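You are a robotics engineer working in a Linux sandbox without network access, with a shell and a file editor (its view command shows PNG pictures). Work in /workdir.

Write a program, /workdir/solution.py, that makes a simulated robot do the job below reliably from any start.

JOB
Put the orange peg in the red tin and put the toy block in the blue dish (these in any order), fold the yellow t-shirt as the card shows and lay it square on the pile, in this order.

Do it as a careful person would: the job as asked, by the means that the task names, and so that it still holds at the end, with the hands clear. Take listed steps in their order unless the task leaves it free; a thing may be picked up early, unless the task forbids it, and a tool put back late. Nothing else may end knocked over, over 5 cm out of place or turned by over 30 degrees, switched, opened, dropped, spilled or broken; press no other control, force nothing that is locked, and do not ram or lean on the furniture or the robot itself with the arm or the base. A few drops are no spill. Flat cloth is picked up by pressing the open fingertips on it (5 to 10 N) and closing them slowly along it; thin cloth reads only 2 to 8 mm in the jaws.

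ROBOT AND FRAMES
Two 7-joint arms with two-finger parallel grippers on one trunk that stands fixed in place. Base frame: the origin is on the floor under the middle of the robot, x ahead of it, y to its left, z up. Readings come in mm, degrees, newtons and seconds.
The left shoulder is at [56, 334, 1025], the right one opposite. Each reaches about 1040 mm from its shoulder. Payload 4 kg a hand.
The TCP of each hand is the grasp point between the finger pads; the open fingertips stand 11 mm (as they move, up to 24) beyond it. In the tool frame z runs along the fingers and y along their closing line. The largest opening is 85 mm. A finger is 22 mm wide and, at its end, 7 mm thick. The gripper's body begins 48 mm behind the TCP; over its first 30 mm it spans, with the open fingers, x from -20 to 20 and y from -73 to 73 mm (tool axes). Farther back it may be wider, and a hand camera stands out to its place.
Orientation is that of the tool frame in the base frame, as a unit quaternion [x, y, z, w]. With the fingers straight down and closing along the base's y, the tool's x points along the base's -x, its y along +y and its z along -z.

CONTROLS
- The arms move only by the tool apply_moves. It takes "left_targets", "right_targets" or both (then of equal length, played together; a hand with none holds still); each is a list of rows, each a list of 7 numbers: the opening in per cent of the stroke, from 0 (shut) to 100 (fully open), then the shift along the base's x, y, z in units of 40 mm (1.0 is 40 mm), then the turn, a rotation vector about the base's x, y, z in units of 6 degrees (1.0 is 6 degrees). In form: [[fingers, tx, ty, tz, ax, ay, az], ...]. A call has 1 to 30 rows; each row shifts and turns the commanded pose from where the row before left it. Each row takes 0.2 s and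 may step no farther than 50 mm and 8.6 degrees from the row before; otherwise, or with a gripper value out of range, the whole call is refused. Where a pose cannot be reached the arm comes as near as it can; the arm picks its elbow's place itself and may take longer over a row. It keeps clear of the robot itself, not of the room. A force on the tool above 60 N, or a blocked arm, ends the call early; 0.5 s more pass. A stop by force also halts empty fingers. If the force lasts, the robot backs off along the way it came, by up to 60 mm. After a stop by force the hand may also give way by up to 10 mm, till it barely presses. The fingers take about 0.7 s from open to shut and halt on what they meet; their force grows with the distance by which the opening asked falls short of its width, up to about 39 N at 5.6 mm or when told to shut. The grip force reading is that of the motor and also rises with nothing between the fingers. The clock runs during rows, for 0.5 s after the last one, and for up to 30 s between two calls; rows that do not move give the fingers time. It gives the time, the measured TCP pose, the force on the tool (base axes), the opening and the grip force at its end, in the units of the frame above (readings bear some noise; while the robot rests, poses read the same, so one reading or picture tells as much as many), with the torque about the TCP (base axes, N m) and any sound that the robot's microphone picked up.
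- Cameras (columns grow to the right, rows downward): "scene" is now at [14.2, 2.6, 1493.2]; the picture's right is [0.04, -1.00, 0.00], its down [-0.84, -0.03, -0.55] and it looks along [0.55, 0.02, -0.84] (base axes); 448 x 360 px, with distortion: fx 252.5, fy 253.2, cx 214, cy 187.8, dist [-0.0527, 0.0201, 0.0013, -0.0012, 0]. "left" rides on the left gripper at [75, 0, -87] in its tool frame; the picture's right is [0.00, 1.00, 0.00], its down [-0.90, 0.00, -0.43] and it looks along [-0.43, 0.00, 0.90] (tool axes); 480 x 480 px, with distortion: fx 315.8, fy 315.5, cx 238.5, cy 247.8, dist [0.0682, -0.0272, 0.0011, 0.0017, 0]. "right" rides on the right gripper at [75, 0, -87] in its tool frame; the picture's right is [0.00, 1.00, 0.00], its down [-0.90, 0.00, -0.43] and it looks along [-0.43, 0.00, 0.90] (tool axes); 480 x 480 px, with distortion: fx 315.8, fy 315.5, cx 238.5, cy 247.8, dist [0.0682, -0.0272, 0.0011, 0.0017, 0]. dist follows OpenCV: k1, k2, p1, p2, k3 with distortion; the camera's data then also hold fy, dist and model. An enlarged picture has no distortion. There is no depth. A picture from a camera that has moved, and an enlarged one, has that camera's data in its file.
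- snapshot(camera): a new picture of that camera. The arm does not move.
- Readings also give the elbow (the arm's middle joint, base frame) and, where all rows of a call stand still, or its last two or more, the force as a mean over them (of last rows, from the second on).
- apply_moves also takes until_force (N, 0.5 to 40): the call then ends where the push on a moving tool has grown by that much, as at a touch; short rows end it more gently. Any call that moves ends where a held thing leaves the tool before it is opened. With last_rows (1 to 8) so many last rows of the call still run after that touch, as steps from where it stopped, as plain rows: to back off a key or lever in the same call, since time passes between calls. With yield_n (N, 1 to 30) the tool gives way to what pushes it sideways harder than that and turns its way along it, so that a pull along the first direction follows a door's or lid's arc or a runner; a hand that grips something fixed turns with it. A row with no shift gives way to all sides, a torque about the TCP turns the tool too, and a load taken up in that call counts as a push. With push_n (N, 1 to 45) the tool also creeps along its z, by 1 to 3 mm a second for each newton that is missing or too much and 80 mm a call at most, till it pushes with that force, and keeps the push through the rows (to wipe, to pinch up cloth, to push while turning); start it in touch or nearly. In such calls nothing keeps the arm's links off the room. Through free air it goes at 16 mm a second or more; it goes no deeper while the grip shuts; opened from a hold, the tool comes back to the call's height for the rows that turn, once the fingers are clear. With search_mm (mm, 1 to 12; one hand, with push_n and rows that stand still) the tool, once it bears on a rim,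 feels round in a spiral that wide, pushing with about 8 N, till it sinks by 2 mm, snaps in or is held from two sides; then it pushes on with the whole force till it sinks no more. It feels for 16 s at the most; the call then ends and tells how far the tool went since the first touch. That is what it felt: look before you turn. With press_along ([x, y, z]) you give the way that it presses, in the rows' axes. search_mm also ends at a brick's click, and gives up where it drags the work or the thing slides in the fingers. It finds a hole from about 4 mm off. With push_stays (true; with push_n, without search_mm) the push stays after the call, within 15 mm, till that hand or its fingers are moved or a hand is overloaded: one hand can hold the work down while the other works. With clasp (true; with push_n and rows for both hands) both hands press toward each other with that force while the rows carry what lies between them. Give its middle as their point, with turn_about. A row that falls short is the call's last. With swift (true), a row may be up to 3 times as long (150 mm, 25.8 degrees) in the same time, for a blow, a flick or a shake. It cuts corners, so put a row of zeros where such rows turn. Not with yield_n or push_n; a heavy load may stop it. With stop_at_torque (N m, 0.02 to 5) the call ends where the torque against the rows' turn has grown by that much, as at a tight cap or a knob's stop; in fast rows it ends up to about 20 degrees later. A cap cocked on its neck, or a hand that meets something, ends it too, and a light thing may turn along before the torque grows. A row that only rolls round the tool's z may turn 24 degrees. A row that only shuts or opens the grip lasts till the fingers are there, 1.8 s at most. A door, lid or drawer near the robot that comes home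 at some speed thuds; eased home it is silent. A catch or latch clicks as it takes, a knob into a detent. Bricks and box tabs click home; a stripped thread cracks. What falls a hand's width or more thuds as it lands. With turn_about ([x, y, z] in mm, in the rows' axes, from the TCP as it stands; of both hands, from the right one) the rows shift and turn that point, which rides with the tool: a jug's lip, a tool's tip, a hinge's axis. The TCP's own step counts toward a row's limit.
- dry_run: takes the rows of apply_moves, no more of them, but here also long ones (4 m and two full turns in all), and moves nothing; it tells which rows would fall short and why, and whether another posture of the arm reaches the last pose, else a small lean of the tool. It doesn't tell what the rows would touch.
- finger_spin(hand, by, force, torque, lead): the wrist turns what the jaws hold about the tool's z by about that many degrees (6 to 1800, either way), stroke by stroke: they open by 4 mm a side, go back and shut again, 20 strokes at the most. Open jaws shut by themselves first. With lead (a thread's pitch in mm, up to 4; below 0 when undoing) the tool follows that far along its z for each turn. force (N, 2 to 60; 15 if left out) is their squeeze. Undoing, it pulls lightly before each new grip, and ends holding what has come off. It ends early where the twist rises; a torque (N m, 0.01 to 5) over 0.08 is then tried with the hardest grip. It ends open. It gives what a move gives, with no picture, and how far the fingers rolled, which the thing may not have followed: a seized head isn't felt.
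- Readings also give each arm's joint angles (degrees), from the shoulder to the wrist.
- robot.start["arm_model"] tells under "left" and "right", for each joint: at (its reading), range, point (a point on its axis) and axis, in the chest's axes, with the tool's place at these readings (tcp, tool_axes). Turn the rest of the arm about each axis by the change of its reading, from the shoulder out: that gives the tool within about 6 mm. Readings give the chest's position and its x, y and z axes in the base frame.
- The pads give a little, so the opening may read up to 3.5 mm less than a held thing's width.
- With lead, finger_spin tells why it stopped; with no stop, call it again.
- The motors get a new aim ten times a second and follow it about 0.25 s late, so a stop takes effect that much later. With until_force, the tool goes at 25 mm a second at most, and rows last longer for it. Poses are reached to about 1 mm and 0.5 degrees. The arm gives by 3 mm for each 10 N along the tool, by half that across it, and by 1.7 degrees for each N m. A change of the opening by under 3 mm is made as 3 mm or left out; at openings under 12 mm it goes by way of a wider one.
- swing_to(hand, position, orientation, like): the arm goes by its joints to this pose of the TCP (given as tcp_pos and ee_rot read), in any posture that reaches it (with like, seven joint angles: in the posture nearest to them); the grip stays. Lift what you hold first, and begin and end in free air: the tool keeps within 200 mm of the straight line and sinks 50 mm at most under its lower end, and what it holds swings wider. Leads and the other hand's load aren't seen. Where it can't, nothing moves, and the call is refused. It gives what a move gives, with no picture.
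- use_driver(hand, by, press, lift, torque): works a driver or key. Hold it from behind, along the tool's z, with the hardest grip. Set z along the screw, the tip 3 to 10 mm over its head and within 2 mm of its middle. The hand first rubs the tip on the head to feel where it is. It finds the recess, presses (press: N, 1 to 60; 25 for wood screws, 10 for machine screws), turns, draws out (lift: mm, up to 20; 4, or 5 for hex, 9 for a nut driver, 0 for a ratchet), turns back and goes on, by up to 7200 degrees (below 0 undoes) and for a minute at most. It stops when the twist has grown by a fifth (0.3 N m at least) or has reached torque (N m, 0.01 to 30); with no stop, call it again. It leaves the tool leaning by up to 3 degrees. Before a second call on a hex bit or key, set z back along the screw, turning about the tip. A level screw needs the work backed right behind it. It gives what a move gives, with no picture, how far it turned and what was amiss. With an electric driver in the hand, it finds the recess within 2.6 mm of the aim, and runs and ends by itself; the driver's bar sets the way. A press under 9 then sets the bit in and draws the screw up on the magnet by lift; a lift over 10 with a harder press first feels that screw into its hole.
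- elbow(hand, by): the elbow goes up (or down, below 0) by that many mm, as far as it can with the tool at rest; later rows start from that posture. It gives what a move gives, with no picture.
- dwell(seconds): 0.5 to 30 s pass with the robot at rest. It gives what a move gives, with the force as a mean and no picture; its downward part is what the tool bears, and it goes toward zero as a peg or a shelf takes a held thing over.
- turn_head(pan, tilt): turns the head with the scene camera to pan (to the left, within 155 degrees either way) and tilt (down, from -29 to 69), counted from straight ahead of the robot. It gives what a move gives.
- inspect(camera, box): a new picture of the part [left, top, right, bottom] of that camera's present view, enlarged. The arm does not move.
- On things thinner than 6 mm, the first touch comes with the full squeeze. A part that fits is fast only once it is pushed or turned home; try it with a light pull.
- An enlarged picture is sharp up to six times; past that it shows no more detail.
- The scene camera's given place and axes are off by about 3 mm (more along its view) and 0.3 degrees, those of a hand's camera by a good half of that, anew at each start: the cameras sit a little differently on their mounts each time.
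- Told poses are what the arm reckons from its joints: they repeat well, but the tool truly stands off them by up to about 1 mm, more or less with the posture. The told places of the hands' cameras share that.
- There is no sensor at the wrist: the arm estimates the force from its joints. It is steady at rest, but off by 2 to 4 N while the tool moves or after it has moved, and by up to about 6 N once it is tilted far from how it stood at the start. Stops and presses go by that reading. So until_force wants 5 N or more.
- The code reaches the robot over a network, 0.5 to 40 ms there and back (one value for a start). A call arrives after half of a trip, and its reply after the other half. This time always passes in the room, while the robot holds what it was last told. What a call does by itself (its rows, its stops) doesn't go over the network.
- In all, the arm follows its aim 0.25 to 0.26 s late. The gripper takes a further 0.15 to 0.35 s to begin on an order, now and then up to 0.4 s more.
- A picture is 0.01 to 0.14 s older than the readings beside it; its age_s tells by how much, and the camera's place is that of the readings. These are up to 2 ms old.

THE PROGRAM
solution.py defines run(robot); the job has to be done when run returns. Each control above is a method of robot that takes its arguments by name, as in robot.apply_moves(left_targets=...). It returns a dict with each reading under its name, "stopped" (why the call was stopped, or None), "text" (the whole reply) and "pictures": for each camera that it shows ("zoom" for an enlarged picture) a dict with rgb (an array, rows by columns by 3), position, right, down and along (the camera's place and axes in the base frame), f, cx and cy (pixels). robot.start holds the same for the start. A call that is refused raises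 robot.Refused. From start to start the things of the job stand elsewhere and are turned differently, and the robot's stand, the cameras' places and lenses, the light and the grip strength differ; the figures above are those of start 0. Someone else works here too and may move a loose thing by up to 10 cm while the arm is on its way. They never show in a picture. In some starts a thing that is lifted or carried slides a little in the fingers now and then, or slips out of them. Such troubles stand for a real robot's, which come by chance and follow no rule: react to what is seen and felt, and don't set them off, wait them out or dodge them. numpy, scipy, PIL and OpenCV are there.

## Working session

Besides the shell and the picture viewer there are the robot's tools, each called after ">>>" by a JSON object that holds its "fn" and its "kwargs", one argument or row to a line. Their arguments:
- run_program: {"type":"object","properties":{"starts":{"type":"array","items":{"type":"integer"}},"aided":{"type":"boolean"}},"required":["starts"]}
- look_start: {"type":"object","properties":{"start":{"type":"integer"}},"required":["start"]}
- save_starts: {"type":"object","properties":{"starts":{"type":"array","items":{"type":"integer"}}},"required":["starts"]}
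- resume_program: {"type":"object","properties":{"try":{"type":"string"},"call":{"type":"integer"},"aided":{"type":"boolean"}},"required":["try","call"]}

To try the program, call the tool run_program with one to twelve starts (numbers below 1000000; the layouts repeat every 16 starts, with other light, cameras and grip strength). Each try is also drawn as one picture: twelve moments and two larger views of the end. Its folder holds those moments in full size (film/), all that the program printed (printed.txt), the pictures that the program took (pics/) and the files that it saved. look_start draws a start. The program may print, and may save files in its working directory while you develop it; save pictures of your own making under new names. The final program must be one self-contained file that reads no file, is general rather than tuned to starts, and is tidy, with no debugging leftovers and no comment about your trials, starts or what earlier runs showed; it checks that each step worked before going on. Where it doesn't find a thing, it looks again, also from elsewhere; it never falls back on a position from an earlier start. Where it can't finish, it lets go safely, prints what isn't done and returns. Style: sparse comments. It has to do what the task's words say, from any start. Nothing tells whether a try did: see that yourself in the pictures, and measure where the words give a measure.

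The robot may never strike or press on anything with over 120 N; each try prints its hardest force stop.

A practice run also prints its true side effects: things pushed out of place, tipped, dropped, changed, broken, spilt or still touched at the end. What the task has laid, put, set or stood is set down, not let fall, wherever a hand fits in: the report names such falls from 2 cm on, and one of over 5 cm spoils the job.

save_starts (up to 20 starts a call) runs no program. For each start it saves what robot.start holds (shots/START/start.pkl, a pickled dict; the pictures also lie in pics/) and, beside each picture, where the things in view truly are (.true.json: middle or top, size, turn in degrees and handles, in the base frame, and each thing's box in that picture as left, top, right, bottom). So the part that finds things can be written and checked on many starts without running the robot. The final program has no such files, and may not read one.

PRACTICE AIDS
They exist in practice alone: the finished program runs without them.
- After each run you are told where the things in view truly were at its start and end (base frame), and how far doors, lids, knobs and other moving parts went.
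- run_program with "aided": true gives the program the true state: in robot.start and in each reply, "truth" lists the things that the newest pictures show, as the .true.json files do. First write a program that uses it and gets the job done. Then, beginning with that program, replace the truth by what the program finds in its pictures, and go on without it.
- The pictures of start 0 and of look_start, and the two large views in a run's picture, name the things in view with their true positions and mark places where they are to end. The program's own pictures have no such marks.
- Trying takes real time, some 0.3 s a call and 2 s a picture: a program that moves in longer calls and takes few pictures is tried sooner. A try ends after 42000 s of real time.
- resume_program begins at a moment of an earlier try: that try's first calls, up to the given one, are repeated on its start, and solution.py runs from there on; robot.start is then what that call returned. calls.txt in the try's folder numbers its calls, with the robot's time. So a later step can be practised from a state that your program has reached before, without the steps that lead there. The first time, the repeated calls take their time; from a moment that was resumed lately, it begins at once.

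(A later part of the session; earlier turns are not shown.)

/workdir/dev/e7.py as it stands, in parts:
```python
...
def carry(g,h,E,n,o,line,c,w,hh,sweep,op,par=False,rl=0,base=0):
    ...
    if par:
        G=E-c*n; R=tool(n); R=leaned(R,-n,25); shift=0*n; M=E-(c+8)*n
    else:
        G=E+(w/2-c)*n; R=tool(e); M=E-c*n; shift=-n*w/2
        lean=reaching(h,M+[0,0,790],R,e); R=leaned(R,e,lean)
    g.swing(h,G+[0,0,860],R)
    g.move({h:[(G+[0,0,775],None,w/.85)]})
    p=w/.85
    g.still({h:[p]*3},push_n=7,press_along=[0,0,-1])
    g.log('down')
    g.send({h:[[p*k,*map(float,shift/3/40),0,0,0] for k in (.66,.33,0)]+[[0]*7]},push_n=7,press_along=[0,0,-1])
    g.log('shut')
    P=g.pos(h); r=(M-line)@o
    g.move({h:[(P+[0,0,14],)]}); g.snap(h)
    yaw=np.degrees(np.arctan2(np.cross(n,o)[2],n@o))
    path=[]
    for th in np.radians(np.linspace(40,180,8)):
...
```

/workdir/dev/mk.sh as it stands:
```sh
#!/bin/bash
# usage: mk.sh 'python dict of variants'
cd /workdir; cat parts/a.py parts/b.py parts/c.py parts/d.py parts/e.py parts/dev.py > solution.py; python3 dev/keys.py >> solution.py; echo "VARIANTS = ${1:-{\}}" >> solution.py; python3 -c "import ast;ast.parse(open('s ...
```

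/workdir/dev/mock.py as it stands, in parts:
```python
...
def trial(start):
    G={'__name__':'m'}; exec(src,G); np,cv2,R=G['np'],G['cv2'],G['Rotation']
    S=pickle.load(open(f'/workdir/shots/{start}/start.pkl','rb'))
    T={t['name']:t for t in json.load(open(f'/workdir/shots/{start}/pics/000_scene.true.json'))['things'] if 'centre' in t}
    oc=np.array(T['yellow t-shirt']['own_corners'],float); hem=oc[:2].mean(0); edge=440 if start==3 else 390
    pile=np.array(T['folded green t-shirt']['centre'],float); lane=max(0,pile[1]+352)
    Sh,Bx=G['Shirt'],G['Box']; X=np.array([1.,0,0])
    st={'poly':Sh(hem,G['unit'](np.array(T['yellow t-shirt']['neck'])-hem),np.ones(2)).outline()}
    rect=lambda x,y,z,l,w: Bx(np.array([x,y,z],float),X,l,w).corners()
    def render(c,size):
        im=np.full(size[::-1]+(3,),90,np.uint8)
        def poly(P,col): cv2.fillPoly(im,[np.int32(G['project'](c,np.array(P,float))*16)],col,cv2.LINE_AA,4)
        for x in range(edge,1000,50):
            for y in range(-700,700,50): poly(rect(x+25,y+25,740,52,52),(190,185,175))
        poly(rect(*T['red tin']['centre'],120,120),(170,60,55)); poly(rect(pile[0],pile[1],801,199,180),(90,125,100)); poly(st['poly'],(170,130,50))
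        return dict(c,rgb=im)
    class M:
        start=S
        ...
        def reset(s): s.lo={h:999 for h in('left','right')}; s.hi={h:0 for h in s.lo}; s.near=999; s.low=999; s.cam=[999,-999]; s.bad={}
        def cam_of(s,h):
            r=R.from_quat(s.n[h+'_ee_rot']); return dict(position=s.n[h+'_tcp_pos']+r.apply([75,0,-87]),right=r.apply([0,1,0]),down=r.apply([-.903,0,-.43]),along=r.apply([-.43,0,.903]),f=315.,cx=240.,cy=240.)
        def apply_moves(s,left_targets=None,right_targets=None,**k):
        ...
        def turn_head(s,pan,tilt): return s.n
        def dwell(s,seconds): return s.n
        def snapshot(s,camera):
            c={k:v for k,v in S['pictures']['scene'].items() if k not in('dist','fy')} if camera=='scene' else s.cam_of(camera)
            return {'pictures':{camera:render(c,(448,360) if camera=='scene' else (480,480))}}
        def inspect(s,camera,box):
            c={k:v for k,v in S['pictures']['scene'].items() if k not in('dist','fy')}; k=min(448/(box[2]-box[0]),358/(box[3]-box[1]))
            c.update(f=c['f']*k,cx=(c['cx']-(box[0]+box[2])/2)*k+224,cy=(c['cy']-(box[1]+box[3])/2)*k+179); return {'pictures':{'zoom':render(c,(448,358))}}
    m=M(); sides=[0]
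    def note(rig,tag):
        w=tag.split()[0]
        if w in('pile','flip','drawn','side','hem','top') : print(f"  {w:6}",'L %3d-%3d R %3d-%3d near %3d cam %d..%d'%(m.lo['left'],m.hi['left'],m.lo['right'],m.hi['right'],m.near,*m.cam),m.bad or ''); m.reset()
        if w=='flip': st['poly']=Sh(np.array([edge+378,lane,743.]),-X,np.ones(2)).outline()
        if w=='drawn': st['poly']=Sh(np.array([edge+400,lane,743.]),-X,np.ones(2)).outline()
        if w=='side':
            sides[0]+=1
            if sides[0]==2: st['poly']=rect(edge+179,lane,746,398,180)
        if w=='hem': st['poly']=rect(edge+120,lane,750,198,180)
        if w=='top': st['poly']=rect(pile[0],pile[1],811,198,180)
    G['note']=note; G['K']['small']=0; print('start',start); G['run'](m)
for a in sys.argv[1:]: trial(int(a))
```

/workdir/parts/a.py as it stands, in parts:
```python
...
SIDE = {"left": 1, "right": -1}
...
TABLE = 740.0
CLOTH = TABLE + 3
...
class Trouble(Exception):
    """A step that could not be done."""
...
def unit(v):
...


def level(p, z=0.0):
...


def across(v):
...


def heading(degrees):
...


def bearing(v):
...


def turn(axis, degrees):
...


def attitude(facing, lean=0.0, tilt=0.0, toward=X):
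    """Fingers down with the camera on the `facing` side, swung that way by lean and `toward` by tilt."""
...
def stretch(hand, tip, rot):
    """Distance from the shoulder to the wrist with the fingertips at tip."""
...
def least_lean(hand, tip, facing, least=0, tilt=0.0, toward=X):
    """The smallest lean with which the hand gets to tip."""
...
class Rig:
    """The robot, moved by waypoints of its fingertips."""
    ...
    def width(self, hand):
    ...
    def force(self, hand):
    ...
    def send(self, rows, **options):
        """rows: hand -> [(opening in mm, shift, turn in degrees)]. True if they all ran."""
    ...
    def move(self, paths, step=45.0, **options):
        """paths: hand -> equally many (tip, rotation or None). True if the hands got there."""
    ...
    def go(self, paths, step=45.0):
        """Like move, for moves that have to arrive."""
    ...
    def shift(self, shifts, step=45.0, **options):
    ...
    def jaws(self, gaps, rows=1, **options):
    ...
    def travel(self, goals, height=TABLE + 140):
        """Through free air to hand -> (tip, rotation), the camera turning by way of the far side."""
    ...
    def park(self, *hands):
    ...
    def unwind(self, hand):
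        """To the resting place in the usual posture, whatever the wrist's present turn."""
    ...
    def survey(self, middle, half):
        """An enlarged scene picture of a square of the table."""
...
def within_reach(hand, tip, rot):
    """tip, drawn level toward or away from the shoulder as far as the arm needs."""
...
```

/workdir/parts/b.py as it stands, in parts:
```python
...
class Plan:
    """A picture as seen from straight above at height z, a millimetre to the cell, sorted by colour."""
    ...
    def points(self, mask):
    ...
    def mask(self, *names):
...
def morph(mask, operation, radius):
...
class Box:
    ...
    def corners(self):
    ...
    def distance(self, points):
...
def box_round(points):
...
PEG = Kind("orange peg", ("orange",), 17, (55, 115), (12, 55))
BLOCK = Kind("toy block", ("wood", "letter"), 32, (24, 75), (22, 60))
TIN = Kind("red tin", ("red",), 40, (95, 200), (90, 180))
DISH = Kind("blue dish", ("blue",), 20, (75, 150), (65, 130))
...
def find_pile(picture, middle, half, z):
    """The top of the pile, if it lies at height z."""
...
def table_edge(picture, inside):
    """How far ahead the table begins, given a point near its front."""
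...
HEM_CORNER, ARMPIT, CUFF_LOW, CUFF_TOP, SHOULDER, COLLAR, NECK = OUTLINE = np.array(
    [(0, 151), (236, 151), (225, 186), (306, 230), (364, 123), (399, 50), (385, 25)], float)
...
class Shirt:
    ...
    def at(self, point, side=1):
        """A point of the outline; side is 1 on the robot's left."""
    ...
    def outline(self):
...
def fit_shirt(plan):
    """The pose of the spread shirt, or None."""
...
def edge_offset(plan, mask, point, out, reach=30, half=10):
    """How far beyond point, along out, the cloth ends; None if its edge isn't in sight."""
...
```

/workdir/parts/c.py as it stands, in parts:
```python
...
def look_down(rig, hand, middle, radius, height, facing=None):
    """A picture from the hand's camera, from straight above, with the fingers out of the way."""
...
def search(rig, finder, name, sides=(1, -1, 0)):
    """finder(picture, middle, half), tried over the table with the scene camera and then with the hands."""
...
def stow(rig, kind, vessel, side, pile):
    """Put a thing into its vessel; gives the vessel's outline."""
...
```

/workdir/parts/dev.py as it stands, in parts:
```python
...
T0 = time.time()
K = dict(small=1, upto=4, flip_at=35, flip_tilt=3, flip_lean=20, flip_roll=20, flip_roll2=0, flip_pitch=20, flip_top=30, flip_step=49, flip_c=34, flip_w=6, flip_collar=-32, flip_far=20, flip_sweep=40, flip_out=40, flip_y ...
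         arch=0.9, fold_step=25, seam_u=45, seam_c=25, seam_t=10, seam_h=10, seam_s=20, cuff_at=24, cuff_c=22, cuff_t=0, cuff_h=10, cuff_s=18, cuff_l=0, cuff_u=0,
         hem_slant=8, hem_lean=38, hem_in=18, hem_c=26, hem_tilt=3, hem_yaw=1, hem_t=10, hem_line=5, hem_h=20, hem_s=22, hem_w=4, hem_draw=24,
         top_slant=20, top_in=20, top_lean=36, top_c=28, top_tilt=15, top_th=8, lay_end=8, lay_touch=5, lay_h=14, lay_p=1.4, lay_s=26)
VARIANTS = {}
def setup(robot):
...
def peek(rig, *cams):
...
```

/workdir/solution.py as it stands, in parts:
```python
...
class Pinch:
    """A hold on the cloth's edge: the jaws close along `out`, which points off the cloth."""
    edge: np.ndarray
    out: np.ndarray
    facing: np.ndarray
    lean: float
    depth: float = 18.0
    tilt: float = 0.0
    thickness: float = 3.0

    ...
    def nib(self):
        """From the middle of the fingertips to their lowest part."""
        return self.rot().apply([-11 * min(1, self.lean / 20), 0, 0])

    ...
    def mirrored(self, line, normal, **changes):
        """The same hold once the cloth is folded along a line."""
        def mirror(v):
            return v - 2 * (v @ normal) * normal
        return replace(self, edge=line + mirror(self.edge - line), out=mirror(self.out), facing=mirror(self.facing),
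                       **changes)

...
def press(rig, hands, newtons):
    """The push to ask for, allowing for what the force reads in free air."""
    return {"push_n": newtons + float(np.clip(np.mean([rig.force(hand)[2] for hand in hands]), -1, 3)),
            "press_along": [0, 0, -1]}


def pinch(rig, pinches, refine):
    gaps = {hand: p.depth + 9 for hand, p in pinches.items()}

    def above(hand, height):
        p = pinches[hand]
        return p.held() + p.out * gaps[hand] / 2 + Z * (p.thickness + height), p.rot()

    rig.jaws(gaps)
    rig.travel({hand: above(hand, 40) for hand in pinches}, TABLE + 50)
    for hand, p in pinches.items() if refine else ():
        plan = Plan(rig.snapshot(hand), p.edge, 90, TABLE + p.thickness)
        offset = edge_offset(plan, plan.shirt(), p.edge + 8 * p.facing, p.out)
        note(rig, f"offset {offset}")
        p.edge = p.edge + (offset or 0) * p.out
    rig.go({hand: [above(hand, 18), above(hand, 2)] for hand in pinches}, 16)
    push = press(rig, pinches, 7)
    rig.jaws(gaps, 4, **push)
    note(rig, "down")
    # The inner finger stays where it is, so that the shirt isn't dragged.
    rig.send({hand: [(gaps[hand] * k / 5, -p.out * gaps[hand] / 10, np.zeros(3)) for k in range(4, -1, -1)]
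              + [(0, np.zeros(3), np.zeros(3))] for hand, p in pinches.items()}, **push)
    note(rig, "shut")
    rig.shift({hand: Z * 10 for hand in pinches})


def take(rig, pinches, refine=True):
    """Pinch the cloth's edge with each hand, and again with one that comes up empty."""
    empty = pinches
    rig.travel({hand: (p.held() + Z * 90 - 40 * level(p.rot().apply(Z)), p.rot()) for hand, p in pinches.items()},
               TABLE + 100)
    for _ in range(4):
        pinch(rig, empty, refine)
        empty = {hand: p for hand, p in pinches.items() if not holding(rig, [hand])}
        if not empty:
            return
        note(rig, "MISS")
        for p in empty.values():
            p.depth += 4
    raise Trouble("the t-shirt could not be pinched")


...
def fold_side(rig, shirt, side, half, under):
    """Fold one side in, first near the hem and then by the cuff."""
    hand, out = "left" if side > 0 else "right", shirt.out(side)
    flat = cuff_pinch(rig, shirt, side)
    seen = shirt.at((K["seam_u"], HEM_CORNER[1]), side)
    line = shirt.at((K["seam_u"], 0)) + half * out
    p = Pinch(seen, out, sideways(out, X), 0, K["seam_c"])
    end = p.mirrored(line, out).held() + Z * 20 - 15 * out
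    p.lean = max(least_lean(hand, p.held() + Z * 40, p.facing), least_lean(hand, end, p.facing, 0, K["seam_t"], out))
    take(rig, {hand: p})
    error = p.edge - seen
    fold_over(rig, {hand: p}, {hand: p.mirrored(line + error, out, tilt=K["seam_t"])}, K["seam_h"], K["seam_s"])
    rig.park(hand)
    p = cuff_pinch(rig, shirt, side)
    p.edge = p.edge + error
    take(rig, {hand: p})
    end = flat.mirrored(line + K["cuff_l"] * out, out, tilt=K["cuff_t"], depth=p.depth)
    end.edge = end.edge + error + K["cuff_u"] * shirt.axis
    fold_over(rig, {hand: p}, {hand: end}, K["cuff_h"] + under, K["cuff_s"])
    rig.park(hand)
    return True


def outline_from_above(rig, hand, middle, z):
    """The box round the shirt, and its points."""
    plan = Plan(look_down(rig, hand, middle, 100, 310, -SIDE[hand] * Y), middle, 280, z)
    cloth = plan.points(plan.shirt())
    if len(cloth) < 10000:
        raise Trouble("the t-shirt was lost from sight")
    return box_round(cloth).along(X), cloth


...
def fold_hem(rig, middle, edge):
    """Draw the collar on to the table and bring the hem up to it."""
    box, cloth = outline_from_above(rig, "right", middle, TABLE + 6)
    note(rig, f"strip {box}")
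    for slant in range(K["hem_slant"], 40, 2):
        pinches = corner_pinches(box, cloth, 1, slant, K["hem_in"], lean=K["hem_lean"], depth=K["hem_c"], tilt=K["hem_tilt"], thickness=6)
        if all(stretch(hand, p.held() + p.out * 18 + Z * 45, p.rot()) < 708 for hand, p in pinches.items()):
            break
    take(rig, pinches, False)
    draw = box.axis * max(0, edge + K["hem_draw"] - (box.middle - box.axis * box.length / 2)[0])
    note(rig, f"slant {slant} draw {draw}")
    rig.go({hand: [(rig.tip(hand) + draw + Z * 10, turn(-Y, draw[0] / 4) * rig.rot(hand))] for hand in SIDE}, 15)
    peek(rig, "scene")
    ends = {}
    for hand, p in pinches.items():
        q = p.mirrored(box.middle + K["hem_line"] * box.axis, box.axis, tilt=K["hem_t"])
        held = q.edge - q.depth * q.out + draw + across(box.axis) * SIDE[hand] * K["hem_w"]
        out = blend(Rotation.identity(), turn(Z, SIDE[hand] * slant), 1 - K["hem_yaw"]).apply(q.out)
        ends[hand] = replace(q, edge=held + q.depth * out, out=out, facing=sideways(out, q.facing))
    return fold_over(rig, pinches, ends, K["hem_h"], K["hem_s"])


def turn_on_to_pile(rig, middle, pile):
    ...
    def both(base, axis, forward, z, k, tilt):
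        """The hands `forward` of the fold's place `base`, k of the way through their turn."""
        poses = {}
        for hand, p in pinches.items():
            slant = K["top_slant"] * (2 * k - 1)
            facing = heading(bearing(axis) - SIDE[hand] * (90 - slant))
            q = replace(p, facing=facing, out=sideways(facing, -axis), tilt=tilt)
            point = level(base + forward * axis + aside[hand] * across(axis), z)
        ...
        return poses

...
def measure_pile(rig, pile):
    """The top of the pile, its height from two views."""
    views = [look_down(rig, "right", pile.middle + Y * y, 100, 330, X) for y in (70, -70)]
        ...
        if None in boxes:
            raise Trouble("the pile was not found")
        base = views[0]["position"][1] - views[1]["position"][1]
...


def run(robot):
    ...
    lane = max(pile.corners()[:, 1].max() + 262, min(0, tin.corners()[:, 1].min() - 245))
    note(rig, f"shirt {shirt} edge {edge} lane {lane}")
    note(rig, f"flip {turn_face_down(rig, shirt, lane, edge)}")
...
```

View /tmp/a.png

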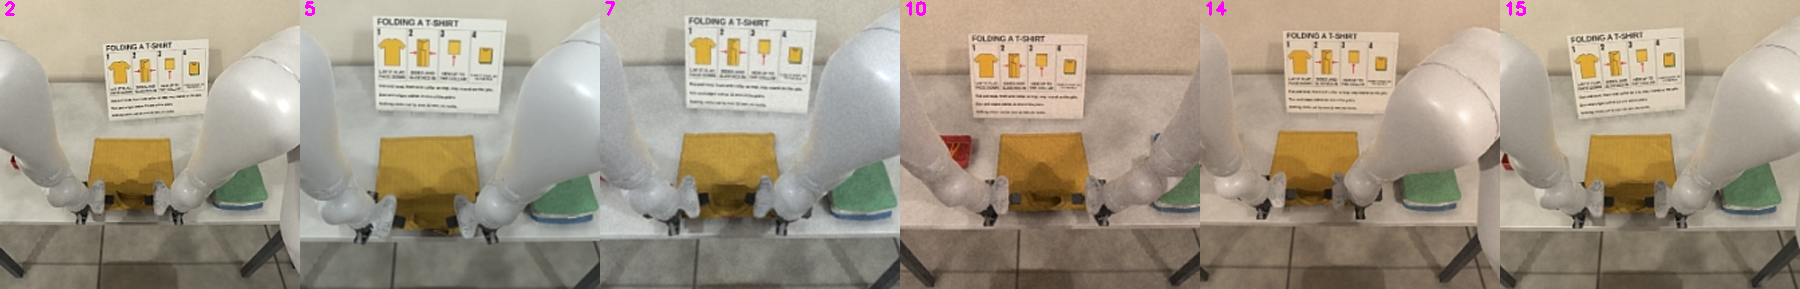

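```bash
cd /workdir; cp parts/d.py dev/d_017.py; cat > parts/d.py <<'E'

# Handling cloth

@dataclass
class Pinch:
    """A hold on the cloth's edge: the jaws close along `out`, which points off the cloth."""
    edge: np.ndarray
    out: np.ndarray
    facing: np.ndarray
    lean: float
    depth: float
    tilt: float = 0.0
    thickness: float = 3.0

    def rot(self):
        return attitude(self.facing, self.lean, self.tilt, -self.out)

    def spot(self):
        """The place that the fingers hold."""
        return level(self.edge - self.depth * self.out, TABLE + 1)

    def nib(self):
        """From the middle of the fingertips to their lowest part."""
        return self.rot().apply([-11 * min(1, self.lean / 20), 0, 0])

    def pose(self, spot):
        return spot - self.nib(), self.rot()

    def reaching(self, hand, *spots):
        """The same hold, leaning as far as the arm needs to get to these spots."""
        return replace(self, lean=max(least_lean(hand, spot + 8 * self.facing, self.facing, self.lean, self.tilt,
                                                 -self.out) for spot in spots))

    def mirrored(self, line, normal, **changes):
        """The same hold once the cloth is folded along a line."""
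        def mirror(v):
            return v - 2 * (v @ normal) * normal
        return replace(self, edge=line + mirror(self.edge - line), out=mirror(self.out), facing=mirror(self.facing),
                       **changes)


def sideways(out, toward):
    return across(out) * np.sign(across(out) @ toward)


def press(rig, hands, newtons):
    """The push to ask for, allowing for what the force reads in free air."""
    return {"push_n": newtons + float(np.clip(np.mean([rig.force(hand)[2] for hand in hands]), -1, 3)),
            "press_along": [0, 0, -1]}


def holding(rig, *hands):
    return all(rig.width(hand) > 1.1 for hand in hands)


def pinch(rig, pinches, aim, newtons):
    gaps = {hand: p.depth + 9 for hand, p in pinches.items()}

    def above(hand, height):
        p = pinches[hand]
        return p.pose(p.spot() + p.out * gaps[hand] / 2 + Z * (p.thickness + height))

    rig.jaws(gaps)
    rig.travel({hand: above(hand, 40) for hand in pinches}, TABLE + 50)
    for hand, p in pinches.items() if aim else ():
        plan = Plan(rig.snapshot(hand), p.edge, 90, TABLE + p.thickness)
        offset = edge_offset(plan, plan.shirt(), p.edge + 8 * p.facing, p.out)
        note(rig, f"offset {offset}")
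        if offset is None or abs(offset) > 20:
            return False
        p.edge = p.edge + offset * p.out
    rig.go({hand: [above(hand, 18), above(hand, 2)] for hand in pinches}, 16)
    push = press(rig, pinches, newtons)
    rig.jaws(gaps, 4, **push)
    note(rig, "down")
    # The inner finger stays where it is, so that the shirt isn't dragged.
    rig.send({hand: [(gaps[hand] * k / 5, -p.out * gaps[hand] / 10, np.zeros(3)) for k in range(4, -1, -1)]
              + [(0, np.zeros(3), np.zeros(3))] * 2 for hand, p in pinches.items()}, **push)
    note(rig, "shut")
    rig.shift({hand: Z * 10 for hand in pinches})
    return True


def take(rig, pinches, aim=True, newtons=7):
    """Pinch the cloth's edge with each hand, and again with one that comes up empty."""
    rig.travel({hand: p.pose(p.spot() + Z * 90 - 40 * level(p.rot().apply(Z))) for hand, p in pinches.items()},
               TABLE + 100)
    empty = pinches
    for _ in range(4):
        if not pinch(rig, empty, aim, newtons):
            break
        empty = {hand: p for hand, p in pinches.items() if not holding(rig, hand)}
        if not empty:
            return True
        note(rig, "MISS")
        for p in empty.values():
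            p.depth += 4
    note(rig, "NOT TAKEN")
    let_go(rig, {hand: p.out for hand, p in pinches.items()}, 20)
    return False


def carry(rig, poses, step=25.0):
    """Follow a list of hand -> pose; False if the cloth got away."""
    paths = {hand: [pose[hand] for pose in poses] for hand in poses[0]}
    try:
        rig.go(paths, step)
    except Trouble:
        if holding(rig, *paths):
            raise
    return holding(rig, *paths)


def let_go(rig, ways, sweep):
    """Open a little and brush the cloth's edge flat, each hand along its way."""
    rig.jaws({hand: min(rig.width(hand) + 11, 85) for hand in ways})
    rig.move({hand: [(rig.tip(hand) + way * sweep, None),
                     (within_reach(hand, rig.tip(hand) + way * (sweep + 8) + Z * 50, rig.rot(hand)), None)]
              for hand, way in ways.items()}, 18)


def arch(rig, pinches, ends, height):
    """Poses that carry the pinched edges over a fold, to where `ends` have them."""
    poses = [{} for _ in range(9)]
    for hand, p in pinches.items():
        q, rot = ends[hand], rig.rot(hand)
        start = level(rig.tip(hand) + p.nib(), TABLE)
        way, spin = q.spot() - start, (q.rot() * rot.inv()).as_rotvec()
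        for pose, k in zip(poses, np.linspace(0.2, 1, 9)):
            rise = K["arch"] * np.linalg.norm(way) / 2 * np.sin(np.pi * k) + k * height
            tip = start + way * (1 - np.cos(np.pi * k)) / 2 + Z * rise - p.nib() - k * (q.nib() - p.nib())
            now = Rotation.from_rotvec(spin * k) * rot
            pose[hand] = within_reach(hand, tip, now), now
    return poses


# The t-shirt

def scene_plan(rig, middle, z=CLOTH):
    rig.park()
    return Plan(rig.survey(middle, 270), middle, 330, z)


def plan_from_above(rig, middle, z, height=310):
    rig.park("left")
    return Plan(look_down(rig, "right", middle, 100, height, Y), middle, 280, z)


def outline_from_above(rig, middle, z):
    """The box round the shirt, and its points."""
    for height in (310, 400):
        plan = plan_from_above(rig, middle, z, height)
        cloth = plan.points(plan.shirt())
        if len(cloth) > 10000:
            return box_round(cloth).along(X), cloth
    raise Trouble("the t-shirt was lost from sight")


def spread_shirt(rig, middle):
    """The pose of the shirt, which has to lie open."""
    for _ in range(2):
        shirt = fit_shirt(scene_plan(rig, middle))
        note(rig, f"shirt {shirt}")
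        if shirt and shirt.match > 0.82:
            return shirt
        middle = outline_from_above(rig, middle, CLOTH)[0].middle
    raise Trouble("the t-shirt does not lie open")


def turn_face_down(rig, shirt, lane, edge):
    """Hang the shirt by its sleeves and lay it back toward the robot, the collar just over the table's edge."""
    pinches = {}
    for hand, side in SIDE.items():
        inward = unit(shirt.at(SHOULDER, side) - shirt.at(CUFF_TOP, side))
        p = Pinch(shirt.at(SHOULDER, side) - K["flip_at"] * inward, sideways(inward, shirt.axis), inward, K["flip_lean"], K["flip_c"], K["flip_tilt"])
        pinches[hand] = p.reaching(hand, p.spot() + 20 * p.out + Z * 40)
    if not take(rig, pinches):
        return
    spots = [rig.tip(hand) + p.nib() for hand, p in pinches.items()]
    half = np.linalg.norm(spots[0] - spots[1]) / 2 + K["flip_w"]
    drop = np.mean([(spot - shirt.hem) @ shirt.axis for spot in spots])
    near = edge + K["flip_collar"] + COLLAR[0] - drop
    far, top = near + drop + K["flip_far"], drop + K["flip_top"]

    def both(x, height, lean=K["flip_roll"], tilt=0):
        while True:
            rots = {hand: attitude(-side * Y, lean, tilt) for hand, side in SIDE.items()}
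            poses = {hand: ([x, lane + side * half, TABLE + height] + rots[hand].apply([10, 0, 0]), rots[hand])
                     for hand, side in SIDE.items()}
            if tilt > 60 or max(stretch(hand, *poses[hand]) for hand in SIDE) < 708:
                return poses
            tilt += 1

    r, e = K["flip_roll"], K["flip_roll2"]
    if carry(rig, [{hand: (rig.tip(hand) - 15 * X + 55 * Z, None) for hand in SIDE}, both(min(far - 70, 680), 235),
                   both(far - 40, top), both(far, top)], 35):
        peek(rig, "left")
        carry(rig, [both(far - 15, top - 18), both(far - 74, drop - 55), both(far - 148, drop - 125, (2 * r + e) / 3),
                    both(near + 65, 66, (r + 2 * e) / 3), both(near + 15, 18, e, K["flip_pitch"] / 4), both(near, 8, e, K["flip_pitch"])], 49)
    peek(rig, "left")
    note(rig, "low")
    set_free(rig, {hand: heading(180 - side * K["flip_out"]) for hand, side in SIDE.items()}, K["flip_sweep"])
    rig.shift({hand: 60 * X + 60 * Z for hand in SIDE})


def set_free(rig, ways, sweep):
    let_go(rig, ways, sweep)


def beside(plan, shirt, side):
    """The cloth's points in the shirt's own measures: from the hem, and out to one side."""
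    return (plan.points(plan.shirt()) - shirt.hem) @ np.stack([shirt.axis, shirt.out(side)], 1)


def cuff_pinch(shirt, side, own):
    """A pinch near the tip of a sleeve that lies beside the shirt."""
    own = own[own[:, 0] > 170]
    tip, low = (own[np.argmax(own @ way)] for way in ((0.28, 0.96), (-0.5, 0.87)))
    way = unit(CUFF_LOW - CUFF_TOP + 2 * (low - tip))
    edge = tip + way * (K["cuff_at"] if own[:, 1].max() > CUFF_TOP[1] - 25 else 12)
    axes = np.stack([shirt.axis, shirt.out(side)])
    return Pinch(shirt.hem + edge @ axes, sideways(way @ axes, axes[1]), way @ axes, 0, K["cuff_c"])


def fold_side(rig, shirt, side, half):
    """Fold one side in, first near the hem and then by the cuff."""
    hand, out, middle = "left" if side > 0 else "right", shirt.out(side), shirt.at((200, 0))
    line, error, flat = shirt.hem + half * out, np.zeros(3), None
    for _ in range(6):
        own = beside(scene_plan(rig, middle), shirt, side)
        flat = flat or cuff_pinch(shirt, side, own)
        seam = own[np.abs(own[:, 0] - K["seam_u"]) < 8, 1].max(initial=0)
        note(rig, f"side {seam:.0f} {own[own[:, 0] > 170, 1].max():.0f}")
        if seam > half + 30:
            seen = shirt.hem + K["seam_u"] * shirt.axis + seam * out
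            p = Pinch(seen, out, sideways(out, X), 0, K["seam_c"])
            q = p.mirrored(line, out, tilt=K["seam_t"])
            p.lean = max(p.reaching(hand, p.spot() + Z * 40).lean, q.reaching(hand, q.spot() + 15 * q.out + Z * 20).lean)
            if take(rig, {hand: p}):
                error = p.edge - seen
                q = p.mirrored(line + error + K["seam_l"] * out, out, tilt=K["seam_t"])
                carry(rig, arch(rig, {hand: p}, {hand: q}, K["seam_h"]))
                let_go(rig, {hand: q.out}, K["seam_s"])
        elif own[own[:, 0] > 170, 1].max(initial=0) > half + 40:
            p = cuff_pinch(shirt, side, own)
            p.edge = p.edge + error
            if take(rig, {hand: p}):
                q = flat.mirrored(line + K["cuff_l"] * out, out, depth=p.depth, tilt=K["cuff_t"])
                q.edge = q.edge + error + K["cuff_u"] * shirt.axis
                carry(rig, arch(rig, {hand: p}, {hand: q}, K["cuff_h"] + 5 * (side < 0)))
                let_go(rig, {hand: q.out}, K["cuff_s"])
        else:
            return
    raise Trouble("a side of the t-shirt could not be folded in")


def end_pinches(box, cloth, end, apart, slant, **style):
    """Two pinches on one end (1 far, -1 near) of the folded shirt."""
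    pinches = {}
    for hand, side in SIDE.items():
        way, aside = box.axis * end, across(box.axis) * side
        own = (cloth - box.middle) @ np.stack([way, aside], 1)
        ends = own[own[:, 0] > box.length / 2 - 60, 1]
        v = (ends.min() + ends.max()) / 2 + min(apart, np.ptp(ends) - 45) / 2
        u = own[np.abs(own[:, 1] - v + 6) < 12, 0].max()
        out = way * np.cos(np.radians(slant)) + aside * np.sin(np.radians(slant))
        p = Pinch(box.middle + u * way + v * aside, out, sideways(out, -aside), **style)
        p.edge = p.edge + p.depth * (out @ aside) * aside
        pinches[hand] = p
    return pinches


def collar_end(rig, near, axis):
    """How far along axis the cloth begins, as the hands see it just above the collar."""
    ends = []
    for hand in SIDE:
        plan = Plan(rig.snapshot(hand), near, 90)
        along = plan.points(morph(plan.mask("shirt"), cv2.MORPH_OPEN, 2)) @ axis
        if len(along) > 1000:
            ends.append(np.sort(along)[15])
    note(rig, f"collar {ends} was {near @ axis}")
    return np.mean(ends) if ends else near @ axis


def fold_hem(rig, box, cloth, edge):
    """Draw the collar on to the table and bring the hem up to it."""
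    for slant in range(K["hem_slant"], 40, 2):
        pinches = end_pinches(box, cloth, 1, K["hem_apart"], slant, lean=K["hem_lean"], depth=K["hem_c"], tilt=K["hem_tilt"], thickness=6)
        if all(stretch(hand, *p.pose(p.spot() + p.out * 18 + Z * 45)) < 708 for hand, p in pinches.items()):
            break
    if not take(rig, pinches, False):
        return
    near = box.middle - box.axis * box.length / 2
    draw = box.axis * max(0, edge + K["hem_draw"] - (near[0] + box.length - COLLAR[0]))
    ends = {}
    for hand, p in pinches.items():
        ends[hand] = q = p.mirrored(box.middle + (K["hem_short"] + 20) / 2 * box.axis, box.axis, tilt=K["hem_t"])
        q.edge = q.edge + draw + across(box.axis) * SIDE[hand] * K["hem_w"]
    note(rig, f"slant {slant} draw {draw}")
    if (carry(rig, [{hand: (rig.tip(hand) + draw + Z * 10, turn(-Y, draw[0] / 4) * rig.rot(hand)) for hand in SIDE}], 15)
            and carry(rig, arch(rig, pinches, ends, K["hem_h"] + 8))):
        goal = collar_end(rig, near + draw, box.axis) + K["hem_short"] + 12
        rest = np.clip(np.mean([q.edge for q in ends.values()], 0) @ box.axis - goal, -10, 40)
        rig.shift({hand: -rest * box.axis - Z * 8 for hand in SIDE}, 10)
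        note(rig, f"over {rest}")
    let_go(rig, {hand: q.out for hand, q in ends.items()}, K["hem_s"])


def left_behind(rig, pinches):
    """True if cloth still lies where it was pinched."""
    middle = np.mean([p.edge for p in pinches.values()], 0)
    plan = Plan(rig.survey(middle, 110), middle, 110)
    cloth = plan.points(morph(plan.mask("shirt"), cv2.MORPH_OPEN, 2))
    counts = [np.count_nonzero(Box(p.edge - 5 * p.out, p.out, 40, 40).distance(cloth) == 0) for p in pinches.values()]
    note(rig, f"behind {counts}")
    return max(counts) > 300


def turn_on_to_pile(rig, box, cloth, pile, deeper):
    """Hang the folded shirt by its shoulders and lay it on the pile, away from the robot; True once it is there."""
    pinches = end_pinches(box, cloth, -1, K["top_apart"], K["top_slant"], lean=K["top_lean"], depth=K["top_c"] + deeper, tilt=K["top_tilt"], thickness=K["top_th"])
    if not take(rig, pinches, False, K["top_push"]):
        return False
    grips = {hand: rig.tip(hand) + p.nib() - box.middle for hand, p in pinches.items()}
    drop = box.length / 2 - np.mean([grip @ box.axis for grip in grips.values()])
    fold, top = box.middle + box.axis * box.length / 2, pile.middle[2]
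    goal = pile.middle + pile.axis * (K["lay_end"] - box.length / 2)

    def both(base, axis, forward, z, k):
        """The hands `forward` of the fold's place `base`, k of the way through their turn."""
        poses = {}
        for hand, p in pinches.items():
            facing = heading(bearing(axis) - SIDE[hand] * (90 + K["top_slant"] * (1 - k) - K["lay_slant"] * k))
            spot = level(base + forward * axis + (grips[hand] @ across(box.axis) + SIDE[hand] * K["top_w"] * k) * across(axis), z)
            q = replace(p, facing=facing, out=sideways(facing, -axis), tilt=p.tilt * max(0, 1 - 1.5 * k))
            poses[hand] = q.reaching(hand, spot + Z * 8).pose(spot)
        return poses

    def raised(degrees):
        a = np.radians(degrees)
        return both(fold, box.axis, -drop * np.cos(a), TABLE + 5 + 0.95 * drop * np.sin(a), degrees / 180)

    if not carry(rig, [raised(15), raised(30)]) or left_behind(rig, pinches):
        rig.go({hand: [raised(15)[hand], raised(3)[hand]] for hand in SIDE}, 20)
        let_go(rig, {hand: p.out for hand, p in pinches.items()}, 30)
        note(rig, "PUT BACK")
        return False
    high = top + drop + 25
    if carry(rig, [raised(50), raised(75), both(fold, box.axis, -30, high, 0.7), both(goal, pile.axis, K["lay_touch"], high, 0.8)]):
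        note(rig, "hang")
        rig.survey(pile.middle + Z * 100, 200)
        carry(rig, [both(goal, pile.axis, K["lay_touch"] + k * (drop - K["lay_touch"]),
                         top + K["lay_h"] * k + (drop - 3) * (1 - k ** K["lay_p"]), 0.8 + 0.2 * k) for k in np.linspace(0, 1, 9)])
    note(rig, "laid")
    let_go(rig, {hand: sideways(rig.rot(hand).apply(Z), pile.axis) for hand in SIDE}, K["lay_s"])
    return True


def measure_pile(rig, pile):
    """The top of the pile, its height from two views."""
    views = [look_down(rig, "right", pile.middle + Y * y, 100, 330, X) for y in (70, -70)]
    z = TABLE + 60
    for _ in range(2):
        boxes = [find_pile(view, pile.middle, 200, z) for view in views]
        if None in boxes:
            raise Trouble("the pile was not found")
        base = views[0]["position"][1] - views[1]["position"][1]
        gap = (boxes[0].middle - boxes[1].middle)[1]
        z = views[0]["position"][2] - (views[0]["position"][2] - z) * base / (base - gap)
    # The outline is that of the top shirt's rounded edge, half way up its thickness.
    return Box(level((boxes[0].middle + boxes[1].middle) / 2, z + 12), unit(boxes[0].axis + boxes[1].axis),
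               boxes[0].length + 7, boxes[0].width + 7)
E
cat > parts/e.py <<'E'


def search_pile(rig):
    return search(rig, lambda *view: find_pile(*view, TABLE + 60), "pile", (-1, 1, 0))


def fold_shirt(rig, pile, tin):
    shirt = spread_shirt(rig, np.array([630, 40, TABLE]))
    edge = table_edge(rig.survey(shirt.hem, 250), shirt.hem)
    lane = max(pile.corners()[:, 1].max() + 262, min(0, tin.corners()[:, 1].min() - 245))
    note(rig, f"edge {edge} lane {lane}")
    middle = np.array([edge + 190, lane, TABLE])
    for _ in range(3):
        if shirt.face_up:
            turn_face_down(rig, shirt, lane, edge)
            shirt = spread_shirt(rig, middle)
    if shirt.face_up:
        raise Trouble("the t-shirt could not be turned face down")
    if K["upto"] < 2: return
    for side in SIDE.values():
        fold_side(rig, shirt, side, K["half"])
    if K["upto"] < 3: return
    box, cloth = outline_from_above(rig, shirt.at((200, 0)), TABLE + 6)
    note(rig, f"strip {box}")
    for _ in range(3):
        if box.length > 260:
            fold_hem(rig, box, cloth, edge)
            box, cloth = outline_from_above(rig, middle - 60 * X, TABLE + 8)
            note(rig, f"bundle {box}")
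    if box.length > 260:
        raise Trouble("the hem could not be brought up to the collar")
    if K["upto"] < 4: return
    pile = measure_pile(rig, search_pile(rig))
    note(rig, f"pile {pile}")
    for deeper in (0, 6, 12):
        if turn_on_to_pile(rig, box, cloth, pile, deeper):
            break
        box, cloth = outline_from_above(rig, box.middle, TABLE + 8)
    else:
        raise Trouble("the folded t-shirt could not be lifted")
    rig.park()
    rig.survey(pile.middle, 140)
    note(rig, f"end {outline_from_above(rig, pile.middle, pile.middle[2] + 12)[0]}")


def run(robot):
    rig = Rig(robot)
    setup(robot)
    try:
        rig.now = robot.turn_head(pan=0, tilt=50)
        rig.scene = rig.snapshot("scene")
        for hand in SIDE:
            rig.unwind(hand)
        pile = search_pile(rig)
        tin = stow(rig, PEG, TIN, 1, pile)
        stow(rig, BLOCK, DISH, -1, pile)
        fold_shirt(rig, pile, tin)
        rig.park()
    except Trouble as trouble:
        note(rig, f"TROUBLE {trouble}")
        print(trouble)
E
python3 - <<'E'
v=open('parts/dev.py').read()
a=v.index('K = dict('); b=v.index('VARIANTS = {}')
v=v[:a]+'''K = dict(upto=4, flip_at=35, flip_tilt=3, flip_lean=20, flip_roll=30, flip_roll2=8, flip_pitch=18, flip_top=30, flip_c=34, flip_w=9, flip_collar=-30, flip_far=20, flip_sweep=40, flip_out=40, half=90,
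         arch=0.9, seam_u=45, seam_c=25, seam_t=10, seam_h=10, seam_s=20, seam_l=4, cuff_at=21, cuff_c=21, cuff_t=0, cuff_h=10, cuff_s=18, cuff_l=0, cuff_u=0,
         hem_slant=8, hem_lean=38, hem_apart=130, hem_c=26, hem_tilt=3, hem_t=10, hem_short=12, hem_h=20, hem_s=22, hem_w=4, hem_draw=28,
         top_slant=15, top_apart=100, top_lean=36, top_c=36, top_tilt=15, top_th=8, top_push=8, top_w=2, lay_slant=15, lay_end=2, lay_touch=5, lay_h=14, lay_p=1.4, lay_s=34)
'''+v[b:]
open('parts/dev.py','w').write(v)
m=open('dev/mock.py').read()
a=m.index("    m=M(); sides=[0]"); b=m.index("for a in sys.argv[1:]")
m=m[:a]+'''    m=M(); sides=[0]
    def note(rig,tag):
        w=tag.split()[0]
        if w in('low','strip','bundle','end','TROUBLE') : print(f"  {w:6}",'L %3d-%3d R %3d-%3d near %3d cam %d..%d'%(m.lo['left'],m.hi['left'],m.lo['right'],m.hi['right'],m.near,*m.cam),m.bad or '',tag if w=='TROUBLE' else ''); m.reset()
        if w=='low': st['poly']=Sh(np.array([edge+370,lane,743.]),-X,np.ones(2)).outline(); st['up']=0
        if w=='shut' and not st['up'] and sides[0]<4:
            P=st['poly']; sg=1 if sides[0]<2 else -1; k=((P[:,1]-lane)*sg>90)&((P[:,0]>edge+300)|(sides[0]%2==1)); P[k,1]=lane+90*sg; sides[0]+=1
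        if w=='over': st['poly']=rect(edge+128,lane,750,198,180)
        if w=='laid': st['poly']=rect(pile[0],pile[1],811,198,180)
    G['note']=note; G['left_behind']=lambda *a:False; G['stow']=lambda *a:Bx(np.array(T['red tin']['centre'],float),X,120,120); print('start',start); G['run'](m)
'''+m[b:]
m=m.replace("st={'poly'","st={'up':1,'poly'").replace("poly(st['poly'],(170,130,50))\n","poly(st['poly'],(170,130,50))\n        if st['up']: poly(rect(hem[0]+300,hem[1],743,60,60),(170,60,55))\n")
open('dev/mock.py','w').write(m)
E
dev/mk.sh '{1:dict(),17:dict(top_c=42,lay_s=40),33:dict(top_apart=116),49:dict(top_apart=130,top_slant=25,flip_roll=45,flip_roll2=15),65:dict(top_tilt=24,flip_roll=45,flip_roll2=15),81:dict(top_push=12,flip_w=13),97:dict(hem_short=5,flip_w=13),113:dict(hem_short=18,top_c=42,lay_s=40,flip_pitch=5),129:dict(top_c=30,lay_s=28,flip_pitch=5),145:dict(top_slant=3,lay_slant=5,flip_at=42),161:dict(top_w=6,lay_h=20,flip_at=42),177:dict(top_tilt=8,top_push=12,lay_p=1)}' | cut -c1-50; python3 dev/mock.py 1 3 12 13| cut -c1-190
```

```text
VARIANTS = {1:dict(),17:dict(top_c=42,lay_s=40),33
start 1
  low    L 319-706 R 319-706 near 157 cam -101..179  
  strip  L 281-713 R 281-712 near 157 cam -92..27  
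  bundle L 342-684 R 342-684 near 133 cam -105..0  
  end    L 357-713 R 296-604 near  93 cam -115..0  
start 3
  low    L 356-710 R 374-710 near 156 cam -180..0  
  strip  L 319-711 R 335-714 near 156 cam -92..27  
  bundle L 400-699 R 428-703 near 135 cam -115..0  
  end    L 391-714 R 333-628 near  93 cam -115..0  
start 12
  low    L 312-706 R 326-707 near 156 cam -179..180  
  strip  L 274-711 R 287-710 near 156 cam -92..28 {'left/<genexpr><move<let_go': 274} 
  bundle L 339-683 R 343-685 near 133 cam -105..0  
  end    L 358-697 R 298-599 near  93 cam -115..0  
start 13
  low    L 293-698 R 359-704 near 155 cam -179..180  
  strip  L 257-710 R 320-713 near 155 cam -92..28 {'left/<genexpr><move<let_go': 272} 
  bundle L 337-680 R 361-695 near 133 cam -105..0  
  end    L 354-651 R 289-596 near  93 cam -115..0  
```

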